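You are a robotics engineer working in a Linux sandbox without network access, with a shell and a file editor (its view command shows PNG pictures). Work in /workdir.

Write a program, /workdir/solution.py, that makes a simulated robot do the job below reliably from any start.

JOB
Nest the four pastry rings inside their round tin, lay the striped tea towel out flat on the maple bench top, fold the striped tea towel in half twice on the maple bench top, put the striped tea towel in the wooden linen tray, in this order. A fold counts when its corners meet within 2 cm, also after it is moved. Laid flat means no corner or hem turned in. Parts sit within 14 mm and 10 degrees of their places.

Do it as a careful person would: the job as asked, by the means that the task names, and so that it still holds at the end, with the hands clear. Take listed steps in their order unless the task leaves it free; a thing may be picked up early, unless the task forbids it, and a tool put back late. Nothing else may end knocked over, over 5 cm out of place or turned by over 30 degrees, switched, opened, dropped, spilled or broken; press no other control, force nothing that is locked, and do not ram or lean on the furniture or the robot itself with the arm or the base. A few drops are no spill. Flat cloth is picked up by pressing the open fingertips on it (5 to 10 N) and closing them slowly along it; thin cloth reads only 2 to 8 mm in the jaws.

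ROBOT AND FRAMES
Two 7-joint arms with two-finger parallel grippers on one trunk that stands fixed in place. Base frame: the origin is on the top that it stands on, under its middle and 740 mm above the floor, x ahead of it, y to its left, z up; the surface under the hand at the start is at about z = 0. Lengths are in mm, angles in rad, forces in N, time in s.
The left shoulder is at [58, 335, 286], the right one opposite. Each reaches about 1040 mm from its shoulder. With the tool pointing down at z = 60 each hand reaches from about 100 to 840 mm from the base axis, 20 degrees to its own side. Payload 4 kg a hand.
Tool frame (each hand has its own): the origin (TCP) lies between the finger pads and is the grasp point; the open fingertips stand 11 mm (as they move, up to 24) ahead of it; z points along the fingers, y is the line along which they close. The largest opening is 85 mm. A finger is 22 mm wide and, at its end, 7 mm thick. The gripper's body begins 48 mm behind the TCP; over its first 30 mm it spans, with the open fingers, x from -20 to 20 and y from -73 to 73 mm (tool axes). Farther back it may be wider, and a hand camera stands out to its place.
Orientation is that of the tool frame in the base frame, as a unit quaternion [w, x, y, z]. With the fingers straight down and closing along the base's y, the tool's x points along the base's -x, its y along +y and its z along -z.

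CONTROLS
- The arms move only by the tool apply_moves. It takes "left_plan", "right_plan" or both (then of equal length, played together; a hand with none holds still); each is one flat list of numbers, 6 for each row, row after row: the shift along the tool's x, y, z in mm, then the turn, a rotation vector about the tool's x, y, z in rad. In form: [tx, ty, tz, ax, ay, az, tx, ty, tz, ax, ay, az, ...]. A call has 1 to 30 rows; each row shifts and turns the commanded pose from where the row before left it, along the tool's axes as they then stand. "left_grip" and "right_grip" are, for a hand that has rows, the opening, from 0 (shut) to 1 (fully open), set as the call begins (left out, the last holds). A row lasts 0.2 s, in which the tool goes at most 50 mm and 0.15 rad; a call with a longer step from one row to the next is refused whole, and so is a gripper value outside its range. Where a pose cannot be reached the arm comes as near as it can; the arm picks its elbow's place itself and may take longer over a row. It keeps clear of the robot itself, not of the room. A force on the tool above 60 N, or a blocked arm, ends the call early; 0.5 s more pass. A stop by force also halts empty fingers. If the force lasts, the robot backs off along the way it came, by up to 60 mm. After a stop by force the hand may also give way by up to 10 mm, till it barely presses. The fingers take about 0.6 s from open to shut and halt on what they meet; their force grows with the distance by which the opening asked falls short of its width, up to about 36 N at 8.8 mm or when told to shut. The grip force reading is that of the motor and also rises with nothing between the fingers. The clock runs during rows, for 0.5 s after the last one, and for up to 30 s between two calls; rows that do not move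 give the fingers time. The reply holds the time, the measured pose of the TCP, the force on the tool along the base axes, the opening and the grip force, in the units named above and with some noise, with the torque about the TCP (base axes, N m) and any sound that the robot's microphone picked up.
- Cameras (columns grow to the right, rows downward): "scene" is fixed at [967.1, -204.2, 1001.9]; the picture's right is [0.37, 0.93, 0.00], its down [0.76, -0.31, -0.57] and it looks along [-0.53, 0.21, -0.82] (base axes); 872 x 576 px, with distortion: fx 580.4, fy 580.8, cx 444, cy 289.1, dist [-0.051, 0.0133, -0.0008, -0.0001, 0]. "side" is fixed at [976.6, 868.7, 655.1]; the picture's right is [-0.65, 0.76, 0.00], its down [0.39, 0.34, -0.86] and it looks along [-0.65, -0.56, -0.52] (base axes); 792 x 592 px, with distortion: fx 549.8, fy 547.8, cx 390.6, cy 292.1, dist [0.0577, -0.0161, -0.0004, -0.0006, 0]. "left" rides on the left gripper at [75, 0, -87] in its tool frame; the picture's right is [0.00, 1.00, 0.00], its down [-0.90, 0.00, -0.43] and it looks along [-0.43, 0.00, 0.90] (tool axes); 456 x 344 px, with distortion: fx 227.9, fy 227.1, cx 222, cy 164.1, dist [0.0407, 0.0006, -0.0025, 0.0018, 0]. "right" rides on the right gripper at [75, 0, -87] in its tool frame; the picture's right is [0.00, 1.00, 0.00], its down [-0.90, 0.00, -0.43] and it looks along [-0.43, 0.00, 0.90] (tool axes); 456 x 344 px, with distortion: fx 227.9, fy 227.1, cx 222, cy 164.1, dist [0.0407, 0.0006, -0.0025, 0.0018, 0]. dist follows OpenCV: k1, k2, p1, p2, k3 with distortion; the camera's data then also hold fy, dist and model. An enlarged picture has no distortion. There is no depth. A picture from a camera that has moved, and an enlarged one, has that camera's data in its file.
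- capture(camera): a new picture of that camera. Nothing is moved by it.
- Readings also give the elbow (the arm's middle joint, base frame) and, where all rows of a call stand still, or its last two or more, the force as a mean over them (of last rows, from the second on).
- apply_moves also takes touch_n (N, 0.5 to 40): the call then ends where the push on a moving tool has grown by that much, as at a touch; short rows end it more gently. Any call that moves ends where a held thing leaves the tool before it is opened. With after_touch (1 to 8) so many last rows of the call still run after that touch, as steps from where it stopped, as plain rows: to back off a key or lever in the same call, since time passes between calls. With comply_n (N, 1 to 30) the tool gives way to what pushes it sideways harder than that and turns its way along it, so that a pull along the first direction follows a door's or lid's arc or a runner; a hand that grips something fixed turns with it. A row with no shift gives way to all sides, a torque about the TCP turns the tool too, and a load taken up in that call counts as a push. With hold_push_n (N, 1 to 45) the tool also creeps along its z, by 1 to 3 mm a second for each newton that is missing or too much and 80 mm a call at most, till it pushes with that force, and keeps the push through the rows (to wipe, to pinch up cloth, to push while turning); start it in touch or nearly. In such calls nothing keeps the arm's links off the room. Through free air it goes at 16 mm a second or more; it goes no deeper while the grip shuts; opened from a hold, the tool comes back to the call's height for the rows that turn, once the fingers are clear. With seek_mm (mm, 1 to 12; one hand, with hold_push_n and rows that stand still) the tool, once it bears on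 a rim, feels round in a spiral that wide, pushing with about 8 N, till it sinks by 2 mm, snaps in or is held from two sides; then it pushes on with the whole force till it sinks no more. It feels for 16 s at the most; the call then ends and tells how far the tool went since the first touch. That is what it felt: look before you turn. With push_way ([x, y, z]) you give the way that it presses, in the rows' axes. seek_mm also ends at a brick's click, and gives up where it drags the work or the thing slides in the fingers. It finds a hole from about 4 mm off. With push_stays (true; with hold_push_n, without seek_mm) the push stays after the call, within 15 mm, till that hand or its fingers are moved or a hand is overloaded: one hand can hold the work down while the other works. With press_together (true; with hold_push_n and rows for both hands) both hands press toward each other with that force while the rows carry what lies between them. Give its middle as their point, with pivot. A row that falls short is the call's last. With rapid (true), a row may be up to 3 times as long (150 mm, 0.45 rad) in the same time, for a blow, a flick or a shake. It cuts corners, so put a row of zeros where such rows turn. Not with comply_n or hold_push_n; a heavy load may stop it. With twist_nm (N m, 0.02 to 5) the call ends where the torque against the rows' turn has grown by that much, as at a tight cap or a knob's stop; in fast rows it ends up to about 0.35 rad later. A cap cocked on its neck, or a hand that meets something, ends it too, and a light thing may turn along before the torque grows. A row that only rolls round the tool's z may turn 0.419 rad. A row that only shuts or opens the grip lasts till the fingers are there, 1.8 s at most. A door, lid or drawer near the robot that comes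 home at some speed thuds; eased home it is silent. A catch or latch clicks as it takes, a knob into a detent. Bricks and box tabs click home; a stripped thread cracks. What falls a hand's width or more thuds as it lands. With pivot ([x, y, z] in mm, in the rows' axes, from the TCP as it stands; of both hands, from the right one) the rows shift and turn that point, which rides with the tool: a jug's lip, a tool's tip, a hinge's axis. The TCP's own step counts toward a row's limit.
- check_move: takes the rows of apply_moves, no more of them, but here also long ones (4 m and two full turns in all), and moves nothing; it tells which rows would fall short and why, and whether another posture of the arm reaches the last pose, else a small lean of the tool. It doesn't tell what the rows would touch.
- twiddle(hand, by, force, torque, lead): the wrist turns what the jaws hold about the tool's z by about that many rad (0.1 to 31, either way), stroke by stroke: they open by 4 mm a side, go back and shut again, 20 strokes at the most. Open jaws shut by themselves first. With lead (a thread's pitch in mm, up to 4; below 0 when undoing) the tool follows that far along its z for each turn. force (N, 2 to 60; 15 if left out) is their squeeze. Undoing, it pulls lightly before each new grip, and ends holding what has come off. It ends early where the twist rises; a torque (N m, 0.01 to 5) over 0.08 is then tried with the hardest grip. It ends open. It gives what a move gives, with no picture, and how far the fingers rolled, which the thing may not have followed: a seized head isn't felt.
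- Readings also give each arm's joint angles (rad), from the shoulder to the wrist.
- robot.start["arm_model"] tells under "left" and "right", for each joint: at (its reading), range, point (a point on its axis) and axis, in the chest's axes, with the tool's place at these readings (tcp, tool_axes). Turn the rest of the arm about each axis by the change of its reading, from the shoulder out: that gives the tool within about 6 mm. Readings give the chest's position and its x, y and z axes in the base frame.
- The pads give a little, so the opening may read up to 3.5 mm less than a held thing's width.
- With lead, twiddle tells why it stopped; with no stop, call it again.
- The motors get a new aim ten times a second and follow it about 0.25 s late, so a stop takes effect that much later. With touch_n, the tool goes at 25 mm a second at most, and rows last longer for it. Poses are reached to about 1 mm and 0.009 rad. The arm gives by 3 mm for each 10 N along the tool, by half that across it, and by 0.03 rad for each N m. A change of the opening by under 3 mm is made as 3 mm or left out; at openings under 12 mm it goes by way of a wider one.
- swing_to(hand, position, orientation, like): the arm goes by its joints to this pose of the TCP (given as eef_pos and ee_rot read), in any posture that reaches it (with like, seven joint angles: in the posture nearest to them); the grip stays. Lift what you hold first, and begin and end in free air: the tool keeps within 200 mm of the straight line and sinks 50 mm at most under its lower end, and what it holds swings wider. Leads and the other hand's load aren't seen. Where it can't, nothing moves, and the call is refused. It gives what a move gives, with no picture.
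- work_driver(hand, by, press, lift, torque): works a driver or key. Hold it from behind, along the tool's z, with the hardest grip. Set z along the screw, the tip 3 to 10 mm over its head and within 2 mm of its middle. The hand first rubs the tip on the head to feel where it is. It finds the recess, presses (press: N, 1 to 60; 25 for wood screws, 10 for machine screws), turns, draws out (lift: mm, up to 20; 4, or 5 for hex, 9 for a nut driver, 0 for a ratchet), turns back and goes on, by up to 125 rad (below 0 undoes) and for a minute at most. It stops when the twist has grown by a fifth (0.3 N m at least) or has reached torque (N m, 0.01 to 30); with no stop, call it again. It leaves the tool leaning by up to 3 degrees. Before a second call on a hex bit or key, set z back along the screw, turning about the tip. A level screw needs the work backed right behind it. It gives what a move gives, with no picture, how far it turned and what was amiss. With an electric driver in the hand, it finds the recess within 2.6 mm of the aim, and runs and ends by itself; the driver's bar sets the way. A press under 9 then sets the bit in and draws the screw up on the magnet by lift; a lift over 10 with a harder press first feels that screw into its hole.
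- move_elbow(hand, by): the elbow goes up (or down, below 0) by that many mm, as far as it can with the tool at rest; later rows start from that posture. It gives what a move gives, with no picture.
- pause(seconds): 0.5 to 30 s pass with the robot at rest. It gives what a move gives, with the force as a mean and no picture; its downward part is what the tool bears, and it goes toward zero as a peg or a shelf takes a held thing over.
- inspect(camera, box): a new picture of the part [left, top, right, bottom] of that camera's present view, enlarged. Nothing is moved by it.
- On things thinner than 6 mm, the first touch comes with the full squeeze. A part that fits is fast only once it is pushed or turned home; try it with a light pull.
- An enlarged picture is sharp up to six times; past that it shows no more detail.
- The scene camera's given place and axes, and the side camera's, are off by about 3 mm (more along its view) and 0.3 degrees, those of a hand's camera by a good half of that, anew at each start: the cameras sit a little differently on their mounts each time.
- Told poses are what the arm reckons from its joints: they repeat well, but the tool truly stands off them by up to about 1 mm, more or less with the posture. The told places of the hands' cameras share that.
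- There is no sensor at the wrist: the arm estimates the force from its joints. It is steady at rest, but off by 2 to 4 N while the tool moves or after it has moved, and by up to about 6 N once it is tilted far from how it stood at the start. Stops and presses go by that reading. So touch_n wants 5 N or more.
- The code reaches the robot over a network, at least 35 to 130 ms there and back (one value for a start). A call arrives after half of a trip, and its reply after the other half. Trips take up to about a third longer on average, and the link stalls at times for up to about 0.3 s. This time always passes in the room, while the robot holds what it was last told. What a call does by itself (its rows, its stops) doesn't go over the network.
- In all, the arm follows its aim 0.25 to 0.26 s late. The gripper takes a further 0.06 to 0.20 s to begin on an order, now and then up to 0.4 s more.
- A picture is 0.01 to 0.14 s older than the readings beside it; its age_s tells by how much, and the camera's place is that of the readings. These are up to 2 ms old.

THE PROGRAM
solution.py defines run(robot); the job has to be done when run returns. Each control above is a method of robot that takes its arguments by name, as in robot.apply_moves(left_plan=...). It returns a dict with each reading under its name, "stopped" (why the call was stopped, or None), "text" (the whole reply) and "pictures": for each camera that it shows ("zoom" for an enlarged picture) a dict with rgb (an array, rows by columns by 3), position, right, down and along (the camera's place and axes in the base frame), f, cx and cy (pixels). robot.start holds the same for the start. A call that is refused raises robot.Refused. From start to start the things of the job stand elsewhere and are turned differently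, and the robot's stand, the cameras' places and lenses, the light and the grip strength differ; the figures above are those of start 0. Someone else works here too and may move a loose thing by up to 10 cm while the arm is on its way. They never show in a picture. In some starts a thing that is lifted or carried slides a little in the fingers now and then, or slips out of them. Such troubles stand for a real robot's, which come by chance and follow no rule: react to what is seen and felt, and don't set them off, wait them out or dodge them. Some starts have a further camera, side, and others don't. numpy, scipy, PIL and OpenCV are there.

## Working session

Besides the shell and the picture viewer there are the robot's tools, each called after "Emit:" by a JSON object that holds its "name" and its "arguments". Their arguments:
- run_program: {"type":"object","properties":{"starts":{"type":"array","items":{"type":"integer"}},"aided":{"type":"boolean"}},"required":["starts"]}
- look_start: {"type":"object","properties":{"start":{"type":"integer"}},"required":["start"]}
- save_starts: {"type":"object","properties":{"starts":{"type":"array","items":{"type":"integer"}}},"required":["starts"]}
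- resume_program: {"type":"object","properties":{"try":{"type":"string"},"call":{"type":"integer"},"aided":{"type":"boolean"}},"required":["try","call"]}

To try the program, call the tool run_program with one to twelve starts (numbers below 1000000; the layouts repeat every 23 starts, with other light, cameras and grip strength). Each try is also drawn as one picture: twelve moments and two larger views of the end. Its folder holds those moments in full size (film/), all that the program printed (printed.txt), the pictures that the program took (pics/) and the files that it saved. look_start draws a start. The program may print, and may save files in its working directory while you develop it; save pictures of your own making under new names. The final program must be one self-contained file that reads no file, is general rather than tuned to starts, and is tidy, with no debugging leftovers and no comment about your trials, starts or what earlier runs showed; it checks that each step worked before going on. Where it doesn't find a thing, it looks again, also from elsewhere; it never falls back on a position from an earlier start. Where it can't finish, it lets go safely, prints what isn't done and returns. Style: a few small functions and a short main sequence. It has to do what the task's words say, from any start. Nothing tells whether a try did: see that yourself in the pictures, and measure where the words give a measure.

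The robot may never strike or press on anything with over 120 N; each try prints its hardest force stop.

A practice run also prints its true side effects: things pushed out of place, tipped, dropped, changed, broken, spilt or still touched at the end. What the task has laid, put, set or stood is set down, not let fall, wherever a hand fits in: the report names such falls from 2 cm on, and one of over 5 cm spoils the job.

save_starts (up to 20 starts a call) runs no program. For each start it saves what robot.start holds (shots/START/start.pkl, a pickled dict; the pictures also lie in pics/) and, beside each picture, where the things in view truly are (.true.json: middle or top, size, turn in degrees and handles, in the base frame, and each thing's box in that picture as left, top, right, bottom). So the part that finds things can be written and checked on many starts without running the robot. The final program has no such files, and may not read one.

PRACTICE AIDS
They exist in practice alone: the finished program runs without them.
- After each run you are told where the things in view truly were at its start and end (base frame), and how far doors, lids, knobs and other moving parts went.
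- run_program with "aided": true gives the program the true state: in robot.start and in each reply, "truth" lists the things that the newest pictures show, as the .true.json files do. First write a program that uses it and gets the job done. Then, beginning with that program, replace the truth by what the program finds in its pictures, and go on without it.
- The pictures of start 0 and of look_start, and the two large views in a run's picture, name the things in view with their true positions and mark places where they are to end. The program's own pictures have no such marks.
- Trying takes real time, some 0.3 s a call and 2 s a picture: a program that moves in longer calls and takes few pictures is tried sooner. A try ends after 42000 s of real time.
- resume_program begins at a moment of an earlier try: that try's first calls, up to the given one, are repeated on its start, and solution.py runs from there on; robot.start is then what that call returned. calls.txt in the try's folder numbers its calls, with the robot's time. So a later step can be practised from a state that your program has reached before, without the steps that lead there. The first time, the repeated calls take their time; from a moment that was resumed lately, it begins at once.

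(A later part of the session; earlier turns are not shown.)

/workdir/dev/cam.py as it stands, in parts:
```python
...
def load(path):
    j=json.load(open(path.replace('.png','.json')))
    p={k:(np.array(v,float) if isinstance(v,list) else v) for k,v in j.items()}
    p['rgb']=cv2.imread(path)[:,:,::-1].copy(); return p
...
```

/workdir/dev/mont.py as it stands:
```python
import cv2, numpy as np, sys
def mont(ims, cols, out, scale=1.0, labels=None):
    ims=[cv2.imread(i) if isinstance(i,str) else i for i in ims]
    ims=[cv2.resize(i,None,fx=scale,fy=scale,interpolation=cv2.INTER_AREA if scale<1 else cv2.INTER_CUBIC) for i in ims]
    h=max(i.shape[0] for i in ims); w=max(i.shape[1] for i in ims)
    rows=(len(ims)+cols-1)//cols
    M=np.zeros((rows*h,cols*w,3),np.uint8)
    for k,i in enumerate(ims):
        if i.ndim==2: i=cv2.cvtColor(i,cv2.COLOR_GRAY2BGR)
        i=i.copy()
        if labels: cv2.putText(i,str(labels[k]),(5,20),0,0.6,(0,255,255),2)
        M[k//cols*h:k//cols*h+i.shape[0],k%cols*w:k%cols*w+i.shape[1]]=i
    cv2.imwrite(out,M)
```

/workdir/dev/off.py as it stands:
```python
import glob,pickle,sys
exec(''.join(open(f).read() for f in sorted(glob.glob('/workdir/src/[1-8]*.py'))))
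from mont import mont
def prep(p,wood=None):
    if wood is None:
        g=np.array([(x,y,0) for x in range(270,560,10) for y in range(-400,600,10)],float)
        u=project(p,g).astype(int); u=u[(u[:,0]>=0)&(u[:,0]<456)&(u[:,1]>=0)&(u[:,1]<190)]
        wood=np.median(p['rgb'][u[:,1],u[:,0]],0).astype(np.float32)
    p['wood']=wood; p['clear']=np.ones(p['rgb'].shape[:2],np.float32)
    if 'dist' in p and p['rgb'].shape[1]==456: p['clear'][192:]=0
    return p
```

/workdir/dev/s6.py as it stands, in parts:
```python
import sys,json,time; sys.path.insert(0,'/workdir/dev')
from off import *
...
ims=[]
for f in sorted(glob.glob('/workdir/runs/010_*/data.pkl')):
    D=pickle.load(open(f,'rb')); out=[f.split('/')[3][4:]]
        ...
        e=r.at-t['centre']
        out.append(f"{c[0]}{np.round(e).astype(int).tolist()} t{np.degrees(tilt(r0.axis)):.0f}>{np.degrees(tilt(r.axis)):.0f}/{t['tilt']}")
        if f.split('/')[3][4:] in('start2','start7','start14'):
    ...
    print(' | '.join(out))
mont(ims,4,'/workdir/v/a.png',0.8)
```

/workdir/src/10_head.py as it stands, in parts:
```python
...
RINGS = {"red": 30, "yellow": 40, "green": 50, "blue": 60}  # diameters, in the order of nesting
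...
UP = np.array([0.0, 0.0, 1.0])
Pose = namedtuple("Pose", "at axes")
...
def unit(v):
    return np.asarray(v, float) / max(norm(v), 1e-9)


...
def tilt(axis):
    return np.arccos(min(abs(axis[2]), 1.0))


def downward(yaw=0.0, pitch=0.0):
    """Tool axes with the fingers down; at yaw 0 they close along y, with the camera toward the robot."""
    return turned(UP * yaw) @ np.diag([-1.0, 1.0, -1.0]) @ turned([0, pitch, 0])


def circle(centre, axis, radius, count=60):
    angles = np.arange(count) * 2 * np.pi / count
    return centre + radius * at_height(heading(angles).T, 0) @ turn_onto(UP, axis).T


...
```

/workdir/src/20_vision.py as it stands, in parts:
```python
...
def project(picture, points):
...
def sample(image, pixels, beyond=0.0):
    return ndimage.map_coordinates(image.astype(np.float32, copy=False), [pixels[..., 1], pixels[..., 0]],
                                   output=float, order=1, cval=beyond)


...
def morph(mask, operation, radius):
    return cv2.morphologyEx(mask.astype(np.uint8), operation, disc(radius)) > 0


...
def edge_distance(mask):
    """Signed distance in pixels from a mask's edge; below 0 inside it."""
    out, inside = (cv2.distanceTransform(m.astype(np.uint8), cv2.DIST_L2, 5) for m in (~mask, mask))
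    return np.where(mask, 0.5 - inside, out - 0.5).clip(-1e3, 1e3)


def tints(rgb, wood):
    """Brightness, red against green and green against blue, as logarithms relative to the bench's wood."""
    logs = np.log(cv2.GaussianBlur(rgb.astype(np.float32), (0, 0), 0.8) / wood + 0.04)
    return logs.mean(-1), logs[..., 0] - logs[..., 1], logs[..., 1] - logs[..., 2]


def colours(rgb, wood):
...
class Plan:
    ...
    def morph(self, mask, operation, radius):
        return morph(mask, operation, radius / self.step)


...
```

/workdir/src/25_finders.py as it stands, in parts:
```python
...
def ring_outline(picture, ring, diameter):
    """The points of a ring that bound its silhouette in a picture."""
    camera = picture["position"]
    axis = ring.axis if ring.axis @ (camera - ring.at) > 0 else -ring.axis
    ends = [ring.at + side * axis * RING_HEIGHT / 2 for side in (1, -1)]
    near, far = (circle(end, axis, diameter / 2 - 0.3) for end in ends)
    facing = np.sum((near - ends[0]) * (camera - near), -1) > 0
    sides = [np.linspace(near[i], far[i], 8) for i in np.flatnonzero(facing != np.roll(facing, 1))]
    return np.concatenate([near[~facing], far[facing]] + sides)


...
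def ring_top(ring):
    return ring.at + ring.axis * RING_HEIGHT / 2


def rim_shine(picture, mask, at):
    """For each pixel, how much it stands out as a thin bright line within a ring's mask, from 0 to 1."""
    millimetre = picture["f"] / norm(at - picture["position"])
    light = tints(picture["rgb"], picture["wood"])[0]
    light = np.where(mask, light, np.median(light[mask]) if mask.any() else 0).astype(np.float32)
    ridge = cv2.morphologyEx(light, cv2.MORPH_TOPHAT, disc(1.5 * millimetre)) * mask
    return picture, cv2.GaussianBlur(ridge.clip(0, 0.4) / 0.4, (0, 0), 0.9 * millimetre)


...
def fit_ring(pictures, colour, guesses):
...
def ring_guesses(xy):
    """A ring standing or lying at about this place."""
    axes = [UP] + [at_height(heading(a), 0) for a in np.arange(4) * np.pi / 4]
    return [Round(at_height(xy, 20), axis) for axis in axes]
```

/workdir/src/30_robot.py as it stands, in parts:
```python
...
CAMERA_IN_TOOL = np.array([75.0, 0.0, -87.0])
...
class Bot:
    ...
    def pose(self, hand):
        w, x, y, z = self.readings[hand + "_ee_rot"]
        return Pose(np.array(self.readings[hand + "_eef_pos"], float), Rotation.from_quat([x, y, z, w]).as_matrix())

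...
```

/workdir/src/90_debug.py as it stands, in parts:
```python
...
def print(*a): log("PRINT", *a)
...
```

Emit:
{"name": "run_program", "arguments": {"starts": [5,6,7,14,15,16], "aided": true}}

```text
start 5: the program ran to its end; ended at 308 s after 276 calls; force stops 0; side effects: none; picture: runs/011_start5/film.png
truly, at the start (base frame, mm): shallow round tin middle [483.0, 432.0, 17.0], turned -108.0 degrees; red pastry ring middle [486.0, 353.0, 24.0], turned 164.0 degrees; yellow pastry ring middle [341.0, 401.0, 24.0], turned 30.0 degrees; green pastry ring middle [360.0, 476.0, 24.0], turned 65.0 degrees; blue pastry ring middle [407.0, 302.0, 20.0], turned 65.0 degrees; striped tea towel middle [395.0, 109.0, 22.0], its own corners [[381.0, 131.0, 1.0], [287.0, 35.0, 1.0], [411.0, 46.0, 33.0], [539.0, 222.0, 2.0]], 22% lying open; maple bench top top [182.0, 80.0, 0.0], turned 90.0 degrees; wooden linen tray top [371.0, -344.0, 6.0], turned 90.0 degrees; long drying board middle [418.0, 418.0, 5.0], turned 91.0 degrees; wooden linen tray middle [371.0, -344.0, 15.0], turned 90.0 degrees
truly, at the end (base frame, mm): shallow round tin middle [481.0, 504.0, 17.0], turned 19.0 degrees; red pastry ring middle [485.0, 504.0, 27.0], turned 179.0 degrees; yellow pastry ring middle [346.0, 405.0, 24.0], turned 31.0 degrees; green pastry ring middle [364.0, 481.0, 24.0], turned 66.0 degrees; blue pastry ring middle [410.0, 301.0, 19.0], turned 61.0 degrees; striped tea towel middle [395.0, 109.0, 22.0], its own corners [[381.0, 131.0, 1.0], [287.0, 35.0, 1.0], [411.0, 46.0, 33.0], [539.0, 222.0, 2.0]], 22% lying open; maple bench top top [182.0, 80.0, 0.0], turned 90.0 degrees; wooden linen tray top [371.0, -344.0, 6.0], turned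 90.0 degrees; long drying board middle [423.0, 423.0, 5.0], turned 92.0 degrees; wooden linen tray middle [371.0, -344.0, 15.0], turned 90.0 degrees
py", line 901, in nest_rings
    raise Trouble("the rings would not all go into the tin")
<run_path>.Trouble: the rings would not all go into the tin

start 6: the program ran to its end; ended at 305 s after 251 calls; force stops 0; side effects: none; picture: runs/011_start6/film.png
truly, at the start (base frame, mm): shallow round tin middle [525.0, 359.0, 17.0], turned 51.0 degrees; red pastry ring middle [503.0, 475.0, 24.0], turned 75.0 degrees; yellow pastry ring middle [424.0, 257.0, 14.0], turned 148.0 degrees; green pastry ring middle [291.0, 371.0, 24.0], turned 67.0 degrees; blue pastry ring middle [403.0, 344.0, 24.0], turned -90.0 degrees; striped tea towel middle [392.0, 94.0, 22.0], its own corners [[398.0, 135.0, 1.0], [319.0, -7.0, 1.0], [425.0, 41.0, 26.0], [500.0, 243.0, 2.0]], 21% lying open; maple bench top top [182.0, 30.0, 0.0], turned 90.0 degrees; wooden linen tray top [346.0, -391.0, 6.0], turned 93.0 degrees; long drying board middle [408.0, 392.0, 5.0], turned 90.0 degrees
truly, at the end (base frame, mm): shallow round tin middle [536.0, 333.0, 17.0], turned 45.0 degrees; red pastry ring middle [539.0, 333.0, 27.0], turned -51.0 degrees; yellow pastry ring middle [424.0, 257.0, 14.0], turned 148.0 degrees; green pastry ring middle [291.0, 371.0, 24.0], turned 67.0 degrees; blue pastry ring middle [403.0, 344.0, 24.0], turned -90.0 degrees; striped tea towel middle [392.0, 94.0, 22.0], its own corners [[398.0, 135.0, 1.0], [319.0, -7.0, 1.0], [425.0, 41.0, 26.0], [500.0, 243.0, 2.0]], 21% lying open; maple bench top top [182.0, 30.0, 0.0], turned 90.0 degrees; wooden linen tray top [346.0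, -391.0, 6.0], turned 93.0 degrees; long drying board middle [408.0, 392.0, 5.0], turned 90.0 degrees; wooden linen tray middle [346.0, -391.0, 15.0], turned 93.0 degrees
py", line 901, in nest_rings
    raise Trouble("the rings would not all go into the tin")
<run_path>.Trouble: the rings would not all go into the tin

start 7: the program ran to its end; ended at 254 s after 223 calls; force stops 0; side effects: none; picture: runs/011_start7/film.png
truly, at the start (base frame, mm): shallow round tin middle [503.0, 343.0, 17.0], turned 96.0 degrees; red pastry ring middle [461.0, 523.0, 15.0], turned -1.0 degrees; yellow pastry ring middle [435.0, 196.0, 14.0], turned -126.0 degrees; green pastry ring middle [376.0, 483.0, 24.0], turned -85.0 degrees; blue pastry ring middle [379.0, 396.0, 24.0], turned -111.0 degrees; striped tea towel middle [338.0, -10.0, 24.0], its own corners [[323.0, 20.0, 1.0], [244.0, -87.0, 1.0], [351.0, -76.0, 23.0], [467.0, 91.0, 1.0]], 19% lying open; maple bench top top [182.0, 30.0, 0.0], turned 90.0 degrees; wooden linen tray top [329.0, -374.0, 6.0], turned 71.0 degrees; long drying board middle [402.0, 400.0, 5.0], turned 90.0 degrees
truly, at the end (base frame, mm): shallow round tin middle [503.0, 343.0, 17.0], turned 96.0 degrees; red pastry ring middle [508.0, 342.0, 27.0], turned 180.0 degrees; yellow pastry ring middle [435.0, 196.0, 14.0], turned -126.0 degrees; green pastry ring middle [376.0, 483.0, 24.0], turned -85.0 degrees; blue pastry ring middle [379.0, 396.0, 24.0], turned -111.0 degrees; striped tea towel middle [338.0, -10.0, 24.0], its own corners [[323.0, 20.0, 1.0], [244.0, -87.0, 1.0], [351.0, -76.0, 23.0], [467.0, 91.0, 1.0]], 19% lying open; maple bench top top [182.0, 30.0, 0.0], turned 90.0 degrees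; wooden linen tray top [329.0, -374.0, 6.0], turned 71.0 degrees; long drying board middle [402.0, 400.0, 5.0], turned 90.0 degrees; wooden linen tray middle [329.0, -374.0, 15.0], turned 71.0 degrees
py", line 901, in nest_rings
    raise Trouble("the rings would not all go into the tin")
<run_path>.Trouble: the rings would not all go into the tin

start 14: the program ran to its end; ended at 443 s after 375 calls; force stops 0; side effects: none; picture: runs/011_start14/film.png
truly, at the start (base frame, mm): shallow round tin middle [504.0, 477.0, 17.0], turned 77.0 degrees; red pastry ring middle [288.0, 527.0, 24.0], turned -24.0 degrees; yellow pastry ring middle [332.0, 460.0, 24.0], turned 54.0 degrees; green pastry ring middle [318.0, 597.0, 24.0], turned -27.0 degrees; blue pastry ring middle [343.0, 296.0, 14.0], turned -105.0 degrees; striped tea towel middle [347.0, 204.0, 21.0], its own corners [[351.0, 244.0, 1.0], [239.0, 131.0, 1.0], [353.0, 134.0, 20.0], [507.0, 300.0, 2.0]], 21% lying open; maple bench top top [182.0, 130.0, 0.0], turned 90.0 degrees; wooden linen tray top [381.0, -271.0, 6.0], turned 91.0 degrees; long drying board middle [388.0, 507.0, 5.0], turned 91.0 degrees; wooden linen tray middle [381.0, -271.0, 15.0], turned 91.0 degrees
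truly, at the end (base frame, mm): shallow round tin middle [500.0, 479.0, 17.0], turned 70.0 degrees; red pastry ring middle [512.0, 481.0, 27.0], turned -90.0 degrees; yellow pastry ring middle [509.0, 481.0, 27.0], turned 44.0 degrees; green pastry ring middle [507.0, 481.0, 27.0], turned -51.0 degrees; blue pastry ring middle [317.0, 531.0, 24.0], turned -23.0 degrees; striped tea towel middle [417.0, 345.0, 19.0], its own corners [[408.0, 333.0, 1.0], [282.0, 288.0, 1.0], [487.0, 402.0, 29.0], [601.0, 309.0, 1.0]], 32% lying open; maple bench top top [182.0, 130.0, 0.0], turned 90.0 degrees; wooden linen tray top [381.0, -271.0, 6.0], turned 91.0 degrees; long drying board middle [388.0, 507.0, 5.0], turned 91.0 degrees; small pan clasp middle [286.0, 564.0, -282.0], turned to 90.0 degrees (shut 0.0, open 90.0); small pan ring middle [193.0, 550.0, -284.0], turned 90.0 degrees; wooden linen tray middle [381.0, -271.0, 15.0], turned 91.0 degrees
truly, parts that move: small pan clasp turns from 0 (shut) to 90 (open) degrees: 90 at the start, 90 to 90 on the way, 90 at the end; cream bakery box lid flap turns from 90 (shut) to 0 (open) degrees: 0 at the start, 0 to 0 on the way, 0 at the end; cream bakery box right lid wing turns from 90 (shut) to 0 (open) degrees: 0 at the start, 0 to 0 on the way, 0 at the end; cream bakery box lid turns from 90 (shut) to 0 (open) degrees: 0 at the start, 0 to 0 on the way, 0 at the end; cream bakery box right back ear turns from 90 (shut) to 0 (open) degrees: 0 at the start, 0 to 0 on the way, 0 at the end; cream bakery box back wall turns from 90 (shut) to 0 (open) degrees: -0 at the start, -0 to -0 on the way, -0 at the end; cream bakery box left lid wing turns from 90 (shut) to 0 (open) degrees: 0 at the start, 0 to 0 on the way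, 0 at the end; cream bakery box right side turns from 90 (shut) to 0 (open) degrees: 0 at the start, 0 to 0 on the way, 0 at the end
py", line 901, in nest_rings
    raise Trouble("the rings would not all go into the tin")
<run_path>.Trouble: the rings would not all go into the tin

start 15: the program ran to its end; ended at 128 s after 103 calls; force stops 0; side effects: none; picture: runs/011_start15/film.png
truly, at the start (base frame, mm): shallow round tin middle [525.0, 498.0, 16.0], turned 116.0 degrees; red pastry ring middle [397.0, 450.0, 24.0], turned -90.0 degrees; yellow pastry ring middle [332.0, 372.0, 24.0], turned 5.0 degrees; green pastry ring middle [312.0, 448.0, 24.0], turned -90.0 degrees; blue pastry ring middle [338.0, 232.0, 14.0], turned 8.0 degrees; striped tea towel middle [360.0, 0.0, 21.0], its own corners [[359.0, 38.0, 1.0], [265.0, -87.0, 1.0], [388.0, -59.0, 20.0], [489.0, 133.0, 2.0]], 21% lying open; maple bench top top [182.0, 30.0, 0.0], turned 90.0 degrees; wooden linen tray top [348.0, -394.0, 6.0], turned 86.0 degrees; long drying board middle [402.0, 400.0, 5.0], turned 90.0 degrees
truly, at the end (base frame, mm): shallow round tin middle [516.0, 465.0, 17.0], turned 115.0 degrees; red pastry ring middle [521.0, 469.0, 27.0], turned -93.0 degrees; yellow pastry ring middle [338.0, 377.0, 24.0], turned 110.0 degrees; green pastry ring middle [312.0, 448.0, 24.0], turned -90.0 degrees; blue pastry ring middle [338.0, 232.0, 14.0], turned 8.0 degrees; striped tea towel middle [360.0, 0.0, 21.0], its own corners [[359.0, 38.0, 1.0], [265.0, -87.0, 1.0], [388.0, -59.0, 20.0], [489.0, 133.0, 2.0]], 21% lying open; maple bench top top [182.0, 30.0, 0.0], turned 90.0 degrees; wooden linen tray top [348.0, -394.0, 6.0],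 turned 86.0 degrees; long drying board middle [402.0, 400.0, 5.0], turned 90.0 degrees; small pan ring middle [193.0, 450.0, -284.0], turned 90.0 degrees; wooden linen tray middle [348.0, -394.0, 15.0], turned 86.0 degrees
    raise Trouble(stopped)
<run_path>.Trouble: stopped in row 9 (left hand): the held thing left the tool; the commanded pose is now the measured one

start 16: the program ran to its end; ended at 201 s after 206 calls; force stops 0; side effects: none; picture: runs/011_start16/film.png
truly, at the start (base frame, mm): shallow round tin middle [441.0, 631.0, 17.0], turned -177.0 degrees; red pastry ring middle [464.0, 482.0, 24.0], turned 76.0 degrees; yellow pastry ring middle [342.0, 415.0, 20.0], turned 106.0 degrees; green pastry ring middle [294.0, 567.0, 24.0], turned -79.0 degrees; blue pastry ring middle [395.0, 489.0, 24.0], turned -79.0 degrees; striped tea towel middle [323.0, 188.0, 23.0], its own corners [[332.0, 223.0, 1.0], [259.0, 82.0, 2.0], [349.0, 130.0, 31.0], [436.0, 328.0, 2.0]], 20% lying open; maple bench top top [182.0, 180.0, 0.0], turned 90.0 degrees; wooden linen tray top [360.0, -210.0, 6.0], turned 102.0 degrees; long drying board middle [391.0, 537.0, 5.0], turned 101.0 degrees; wooden linen tray middle [360.0, -210.0, 15.0], turned 102.0 degrees
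truly, at the end (base frame, mm): shallow round tin middle [441.0, 631.0, 17.0], turned -177.0 degrees; red pastry ring middle [444.0, 632.0, 27.0], turned 116.0 degrees; yellow pastry ring middle [342.0, 415.0, 20.0], turned 106.0 degrees; green pastry ring middle [294.0, 567.0, 24.0], turned -79.0 degrees; blue pastry ring middle [395.0, 489.0, 24.0], turned -79.0 degrees; striped tea towel middle [323.0, 188.0, 23.0], its own corners [[332.0, 223.0, 1.0], [259.0, 82.0, 2.0], [349.0, 130.0, 31.0], [436.0, 328.0, 2.0]], 20% lying open; maple bench top top [182.0, 180.0, 0.0], turned 90.0 degrees; wooden linen tray top [360.0, -210.0, 6.0], turned 102.0 degrees; long drying board middle [391.0, 537.0, 5.0], turned 101.0 degrees; small pan clasp middle [286.0, 614.0, -282.0], turned to 90.0 degrees (shut 0.0, open 90.0)
truly, parts that move: small pan clasp turns from 0 (shut) to 90 (open) degrees: 90 at the start, 90 to 90 on the way, 90 at the end; cream bakery box right lid wing turns from 90 (shut) to 0 (open) degrees: 0 at the start, 0 to 0 on the way, 0 at the end; cream bakery box lid flap turns from 90 (shut) to 0 (open) degrees: 0 at the start, 0 to 0 on the way, 0 at the end
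py", line 901, in nest_rings
    raise Trouble("the rings would not all go into the tin")
<run_path>.Trouble: the rings would not all go into the tin
```

```bash
cd /workdir; grep -h mount_e runs/011*/log.txt | cut -c1-60 | paste - -; for i in 5 6 7 14 15 16; do echo == $i; grep PRINT runs/011_start$i/log.txt | cut -d' ' -f5- | cut -c1-80| uniq -c; done; grep -v ' mv ' runs/011_start16/log.txt | cut -c1-130 | sed -n 3,32p;  cut -c1-160 runs/011_start15/log.txt | grep -v Trace | tail -42 | head -30
```

```text
[3|5] < mount_error [1.9, -1.1, -1.3]	[5|5] < mount_error [0.0, 0.0, 0.0]
[3|5] < mount_error [0.0, 0.0, 0.0]	[5|5] < mount_error [0.0, 0.0, 0.0]
[3|5] < mount_error [-0.1, -1.5, 1.2]	[5|5] < mount_error [0.0, 0.0, 0.0]
[3|5] < mount_error [6.5, -1.5, -3.3]	[5|5] < mount_error [0.0, 0.0, 0.0]
[3|5] < mount_error [0.0, 0.0, 0.0]	[5|5] < mount_error [0.0, 0.0, 0.0]
[3|5] < mount_error [1.8, 0.1, 1.0]	[5|5] < mount_error [0.0, 0.0, 0.0]
== 5
      2 the fingers did not get hold
      6 there is no room to stand the red ring up
== 6
      1 the fingers did not get hold
      1 there is no room to stand the red ring up
      1 the fingers met something on the way in
      2 there is no room to stand the red ring up
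      1 the fingers met something on the way in
      1 there is no room to stand the red ring up
      1 the fingers met something on the way in
      1 the left hand did not get to its goal
      3 the fingers met something on the way in
== 7
      1 the red ring is not clearly seen
      1 there is no room to stand the red ring up
      2 the red ring is not clearly seen
      2 there is no room to stand the red ring up
      2 the red ring is not clearly seen
      2 there is no room to stand the red ring up
      2 the red ring is not clearly seen
      1 there is no room to stand the red ring up
== 14
      1 the blue ring does not go down into the tin
      1 the tin is not where it was
      1 the green ring is no longer in the tin
      1 the tin is not where it was
      1 the green ring is no longer in the tin
      1 the fingers met something on the way in
      2 the green ring is no longer in the tin
      1 the tin is not where it was
      1 the green ring is no longer in the tin
      2 the tin is not where it was
== 15
      2 the red ring is no longer in the tin
== 16
      9 the red ring is not clearly seen
      1 there is no room to stand the red ring up
      4 the red ring is not clearly seen
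[6|9] > survey_rings  red
[9|10] < survey_rings [[434.0, 623.0],{red:[456.9, 473.2],yellow:[338.8, 402.5],green:[282.5, 558.5],blue:[387.5, 478.2]},arr(1523
[13|14] < fit_tin R([441.0, 632.0, 22.7] t2) TRUE [[441.00,631.00,17.00],0]
[13|14] < ring_in_tin None TRUE [[464.00,482.00,24.00],0]
[17|18] < fit_ring R([465.5, 481.9, 20.8] t2) TRUE [[464.00,482.00,24.00],0]
[17|18] > nest_ring  [[441.0, 632.0],{red:[463.9, 482.2],yellow:[345.8, 411.5],green:[289.5, 567.5],blue:[394.5, 487.2]},arr(1523,
[21|23] > lower_into_tin  red R([0.0, 0.0, 25.5] t0) R([441.0, 632.0, 22.7] t2)
[23|25] < fit_tin R([441.7, 631.2, 22.9] t5) TRUE [[441.00,631.00,17.00],0]
[24|25] < fit_ring R([384.6, 588.3, 55.4] t3) TRUE [[387.00,590.00,61.00],0]
[28|30] > set_down  17 30
[32|36] < set_down True
[32|36] < lower_into_tin True
[32|36] > survey_rings  yellow
[35|38] < survey_rings [[432.5, 623.0],{red:[434.0, 625.2],yellow:[338.8, 402.5],green:[282.5, 558.5],blue:[387.5, 478.2]},arr(152
[39|42] < fit_tin R([440.8, 631.4, 22.8] t5) TRUE [[441.00,631.00,17.00],0]
[39|42] < ring_in_tin None TRUE [[444.00,632.00,27.00],0]
[39|42] > survey_rings  red
[42|45] < survey_rings [[432.5, 623.0],{red:[434.0, 625.2],yellow:[338.8, 401.8],green:[282.5, 557.8],blue:[387.5, 478.2]},arr(152
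[46|50] < fit_tin R([440.5, 631.4, 21.8] t4) TRUE [[441.00,631.00,17.00],0]
[46|50] < ring_in_tin None TRUE [[444.00,632.00,27.00],0]
[50|52] < fit_ring None TRUE [[444.00,632.00,27.00],0]
[50|52] PRINT Trying again: the red ring is not clearly seen
[50|52] > let_go 
[51|54] > survey_rings  red
[53|56] < survey_rings [[432.5, 623.0],{red:[434.0, 625.2],yellow:[338.8, 402.5],green:[282.5, 558.5],blue:[387.5, 478.2]},arr(152
[57|60] < fit_tin R([440.3, 631.4, 22.0] t4) TRUE [[441.00,631.00,17.00],0]
[57|60] < ring_in_tin None TRUE [[444.00,632.00,27.00],0]
[61|63] < fit_ring None TRUE [[444.00,632.00,27.00],0]
[61|63] PRINT Trying again: the red ring is not clearly seen
[61|63] > let_go 
    ~~~~~~~~~^^^^^^^^^^^^^^^^^^^^^^^^^^^^^^^^^^^^
  File "solution.py", line 958, in g
    try: r = f(*a, **k)
             ~^^^^^^^^^
  File "solution.py", line 860, in nest_ring
    if not any(lower_into_tin(bot, colour, in_hand, tin) for _ in range(2)):
           ~~~^^^^^^^^^^^^^^^^^^^^^^^^^^^^^^^^^^^^^^^^^^^^^^^^^^^^^^^^^^^^^
  File "solution.py", line 860, in <genexpr>
    if not any(lower_into_tin(bot, colour, in_hand, tin) for _ in range(2)):
               ~~~~~~~~~~~~~~^^^^^^^^^^^^^^^^^^^^^^^^^^^
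  File "solution.py", line 958, in g
    try: r = f(*a, **k)
             ~^^^^^^^^^
  File "solution.py", line 837, in lower_into_tin
    tin, inner = tin_from_above(bot, tin, dict(zip(list(RINGS)[1:], RINGS)).get(colour))
                 ~~~~~~~~~~~~~~^^^^^^^^^^^^^^^^^^^^^^^^^^^^^^^^^^^^^^^^^^^^^^^^^^^^^^^^^
  File "solution.py", line 817, in tin_from_above
    raise Trouble(f"the {inner} ring is no longer in the tin")
<run_path>.Trouble: the red ring is no longer in the tin

During handling of the above exception, another exception occurred:

  File "solution.py", line 973, in run
    try: _run(_Spy(robot))
         ~~~~^^^^^^^^^^^^^
  File "solution.py", line 916, in run
    nest_rings(bot)
    ~~~~~~~~~~^^^^^
  File "solution.py", line 898, in nest_rings
    let_go(bot)
```

```bash
cd /workdir; cat >> dev/off.py <<'E'
def L(run,n):
    p=pickle.load(open(f'/workdir/runs/{run}/p{n:03d}.pkl','rb')); p['clear']=p['clear'].astype(np.float32); return p
def bgr(p): return p['rgb'][...,::-1].copy()
def dots(im,p,pts,c=(0,255,255),r=1):
    for u in project(p,pts).reshape(-1,2): cv2.circle(im,tuple(np.round(u).astype(int)),r,c,-1)
    return im
E
cat > dev/s7.py <<'E'
import sys; sys.path.insert(0,'/workdir/dev')
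from off import *
ims=[]
for st in (5,6,15,16):
  for n in (3,5):
    p=L(f'011_start{st}',n); im=bgr(p); d=morph(tints(p["rgb"], p["wood"])[0] < -0.85, cv2.MORPH_OPEN, 2); im[np.abs(edge_distance(d))<0.8]=(255,0,255); ims.append(im)
mont(ims,4,'/workdir/v/a.png',0.8)
ims=[]
for run,n in (('011_start16',37),('011_start16',39),('011_start16',24),('011_start16',23)):
    p=L(run,n); ims.append(bgr(p)); m=colours(p['rgb'],p['wood'])['red']; s=rim_shine(p,m,np.array([441,631,30.]))[1]; ims.append((s*255).astype(np.uint8))
mont(ims,4,'/workdir/v/b.png',0.8)
mont(['/workdir/v/a.png','/workdir/v/b.png'],1,'/workdir/v/a.png')
E
python3 dev/s7.py; grep -n -B12 'held thing' runs/011_start15/log.txt | cut -c1-170 | head -16
```

```text
114-[97|119]    mv l[334, 370, 48] F[1, 1, 2] w57.8/0.1 5
115-[98|121]    mv l[334, 370, 48] F[1, 1, 2] w38.9/18.8 1
116-[99|122]    mv l[333, 370, 86] F[0, 0, 0] w38.9/18.5 2
117-[99|122] > lower_into_tin  yellow R([0.0, 0.0, 24.4] t0) R([517.9, 464.3, 24.9] t5)
118-[100|125]    mv l[454, 446, 86] F[-2, -1, 1] w38.9/19.1 9
119-[101|125] < fit_tin R([519.4, 463.4, 26.0] t12) TRUE [[516.00,465.00,17.00],0]
120-[101|125] < ring_in_tin None TRUE [[521.00,469.00,27.00],0]
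121-[101|125] !  lower_into_tin the red ring is no longer in the tin
122-[102|126]    mv l[332, 370, 85] F[2, 0, 1] w38.9/18.9 3
123-[102|126] !  nest_ring the red ring is no longer in the tin
124-[102|126] PRINT Trying again: the red ring is no longer in the tin
125-[102|126] > let_go 
126:[103|128]    mv l[332, 371, 61] F[-1, -1, 2] w32.3/0.0 29 stopped in row 9 (left hand): the held thing left the tool; the commanded pose is now the measured one
127:[103|128] !  let_go stopped in row 9 (left hand): the held thing left the tool; the commanded pose is now the measured one
--
161-    ~~~~~~~~~~^^^^^
```

View /workdir/v/a.png

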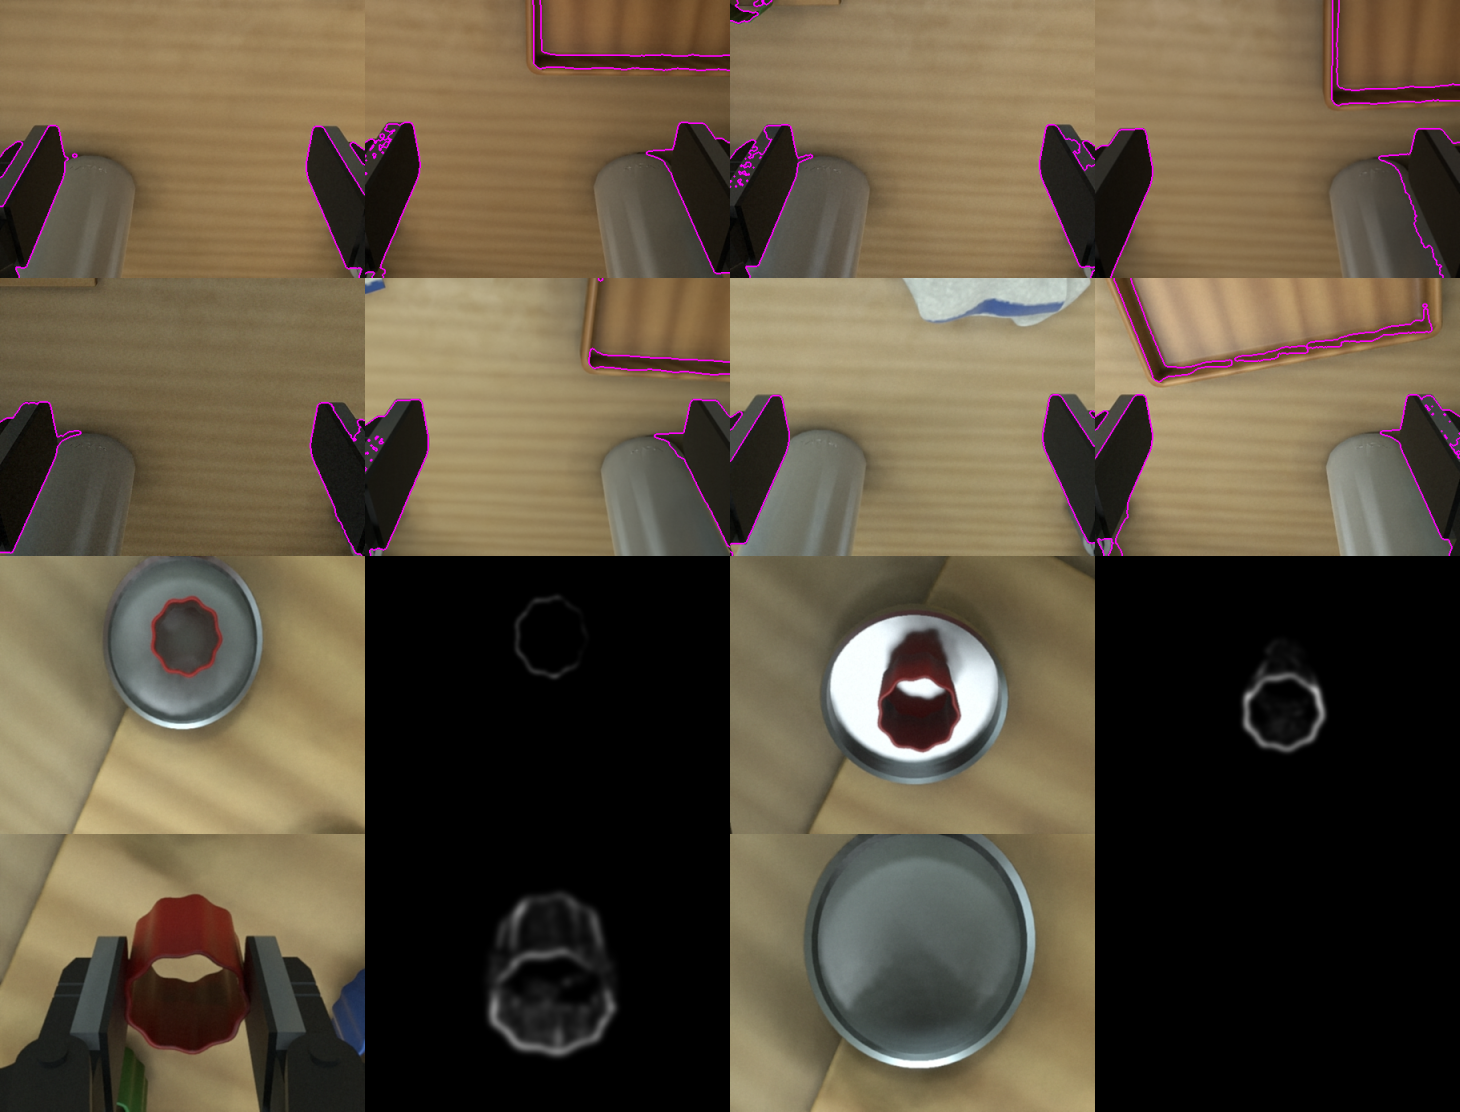

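```bash
cd /workdir; sed -i 's/light = np.where(mask, light, np.median(light\[mask\]) if mask.any() else 0).astype(np.float32)/light = np.where(mask, light, -4).astype(np.float32)/; s/disc(1.5 \* millimetre)) \* mask/disc(1.5 * millimetre))/' src/25_finders.py
cat > dev/s8.py <<'E'
import sys; sys.path.insert(0,'/workdir/dev')
from off import *
def toolaxes(p):
    y=np.array(p['right']); z=-UP; y=unit(y-(y@z)*z); return np.stack([np.cross(y,z),y,z],1)
M={}
for f in sorted(glob.glob('/workdir/runs/010_*/data.pkl')):
    D=pickle.load(open(f,'rb')); st=int(f.split('/')[3][9:]); es=[]; ts=[]
    for c in RINGS:
        if c not in D: continue
        ps,at=D[c]; t=D[c+'_true'][0]
        if t['tilt']>80: continue
        r=fit_ring(ps,c,ring_guesses(at)[:1]); es.append((np.array(t['centre'])+(r.axis*14 if t['tilt'] else UP*14)-ring_top(r))@toolaxes(ps[1])); ts.append(f"{np.degrees(tilt(r.axis)):.0f}/{t['tilt']}")
    M[st]=np.mean(es,0); print(st,M[st].round(1),np.std(es,0).round(1),ts)
print(np.mean(list(M.values()),0))
pickle.dump(M,open('/workdir/v/mounts.pkl','wb'))
def mount(p,pose,opening,tipz,backx,gap):
    field=edge_distance(morph(tints(p["rgb"], p["wood"])[0] < -0.85, cv2.MORPH_OPEN, 2))/3.5
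    edges=np.concatenate([np.linspace([7,gap,tipz],[-5,gap,tipz],8),np.linspace([backx,gap,tipz-6],[backx,gap,tipz-24],8)])
    edges=np.concatenate([edges,edges*[1,-1,1]])
    e=np.zeros(3)
    for fs in (2,0.3):
        fit=least_squares(lambda e:sample(field,project(p,pose.at+(edges-e)@pose.axes.T),9),e,loss='cauchy',f_scale=fs,diff_step=None); e=fit.x
    return e,np.mean(np.abs(fit.fun)<0.4),edges
ims=[]
for st in (5,6,7,14,15,16):
  for n in (3,5):
    p=L(f'011_start{st}',n); ax=downward(-np.pi); pose=Pose(p['position']-ax@CAMERA_IN_TOOL,ax)
    e,a,edges=mount(p,pose,85.3,11,-11,42.6); print(st,n,e.round(1),round(a,2),M.get(st,np.zeros(3)).round(1) if n==3 else '')
    if st in(5,6): ims.append(dots(bgr(p),p,pose.at+(edges-e)@ax.T))
mont(ims,2,'/workdir/v/a.png',1.3)
E
python3 dev/s8.py
```

```text
0 [-1.6  1.  -1.1] [0.6 0.3 1. ] ['5/0', '4/0', '2/0', '15/14']
11 [ 1.6 -0.7 -3.3] [0.3 0.5 0.9] ['4/0', '2/0', '1/0']
13 [-0.1  0.6 -4.4] [0.2 0.3 0.6] ['4/0', '2/0', '2/0', '2/0']
14 [ 1.  -0.8 -3.8] [0.4 0.6 0.2] ['3/0', '2/0', '1/0', '3/0']
16 [-0.9 -1.2 -1.5] [0.4 0.3 0.1] ['5/0', '20/18', '2/0', '1/0']
17 [-0.4  1.4 -1.5] [0.5 0.3 0.4] ['5/0', '3/0', '1/0', '1/0']
18 [-0.5 -0.6 -1.5] [0.2 0.4 0.6] ['6/0', '2/0', '18/19', '2/0']
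2 [-0.7  0.5 -3.2] [0.3 0.2 0.5] ['5/0', '4/0', '2/0', '13/13']
22 [ 1.5 -0.7 -3.5] [0.4 0.3 0.6] ['5/0', '3/0', '19/19', '13/14']
5 [ 4.8 -0.2 -4.6] [0.3 0.2 0.6] ['5/0', '2/0', '2/0', '12/12']
6 [ 3.4 -0.7 -5.9] [0.6 0.1 0. ] ['5/0', '3/0', '0/0']
7 [ 1.1  0.1 -2.2] [0.  0.2 0.5] ['1/0', '1/0', '0/0']
[ 0.76596092 -0.10404803 -3.0377768 ]
5 3 [ 3.7 -0.6 -3.6] 0.97 [ 4.8 -0.2 -4.6]
5 5 [0.6 0.1 0.1] 0.94 
6 3 [ 2.7 -0.8 -3.4] 1.0 [ 3.4 -0.7 -5.9]
6 5 [ 2.9  0.9 -0.2] 0.66 
7 3 [0.1 0.1 1. ] 1.0 [ 1.1  0.1 -2.2]
7 5 [-1.8 -0.3 -0.3] 0.94 
14 3 [ 1.  -1.6 -2. ] 1.0 [ 1.  -0.8 -3.8]
14 5 [-0.5  0.9 -2.6] 1.0 
15 3 [-0.9  0.1  1.9] 1.0 [0. 0. 0.]
15 5 [-1.7 -1.7  0.6] 0.94 
16 3 [-1.8 -0.9  0.7] 1.0 [-0.9 -1.2 -1.5]
16 5 [-0.7 -0.  -2.5] 1.0 
```

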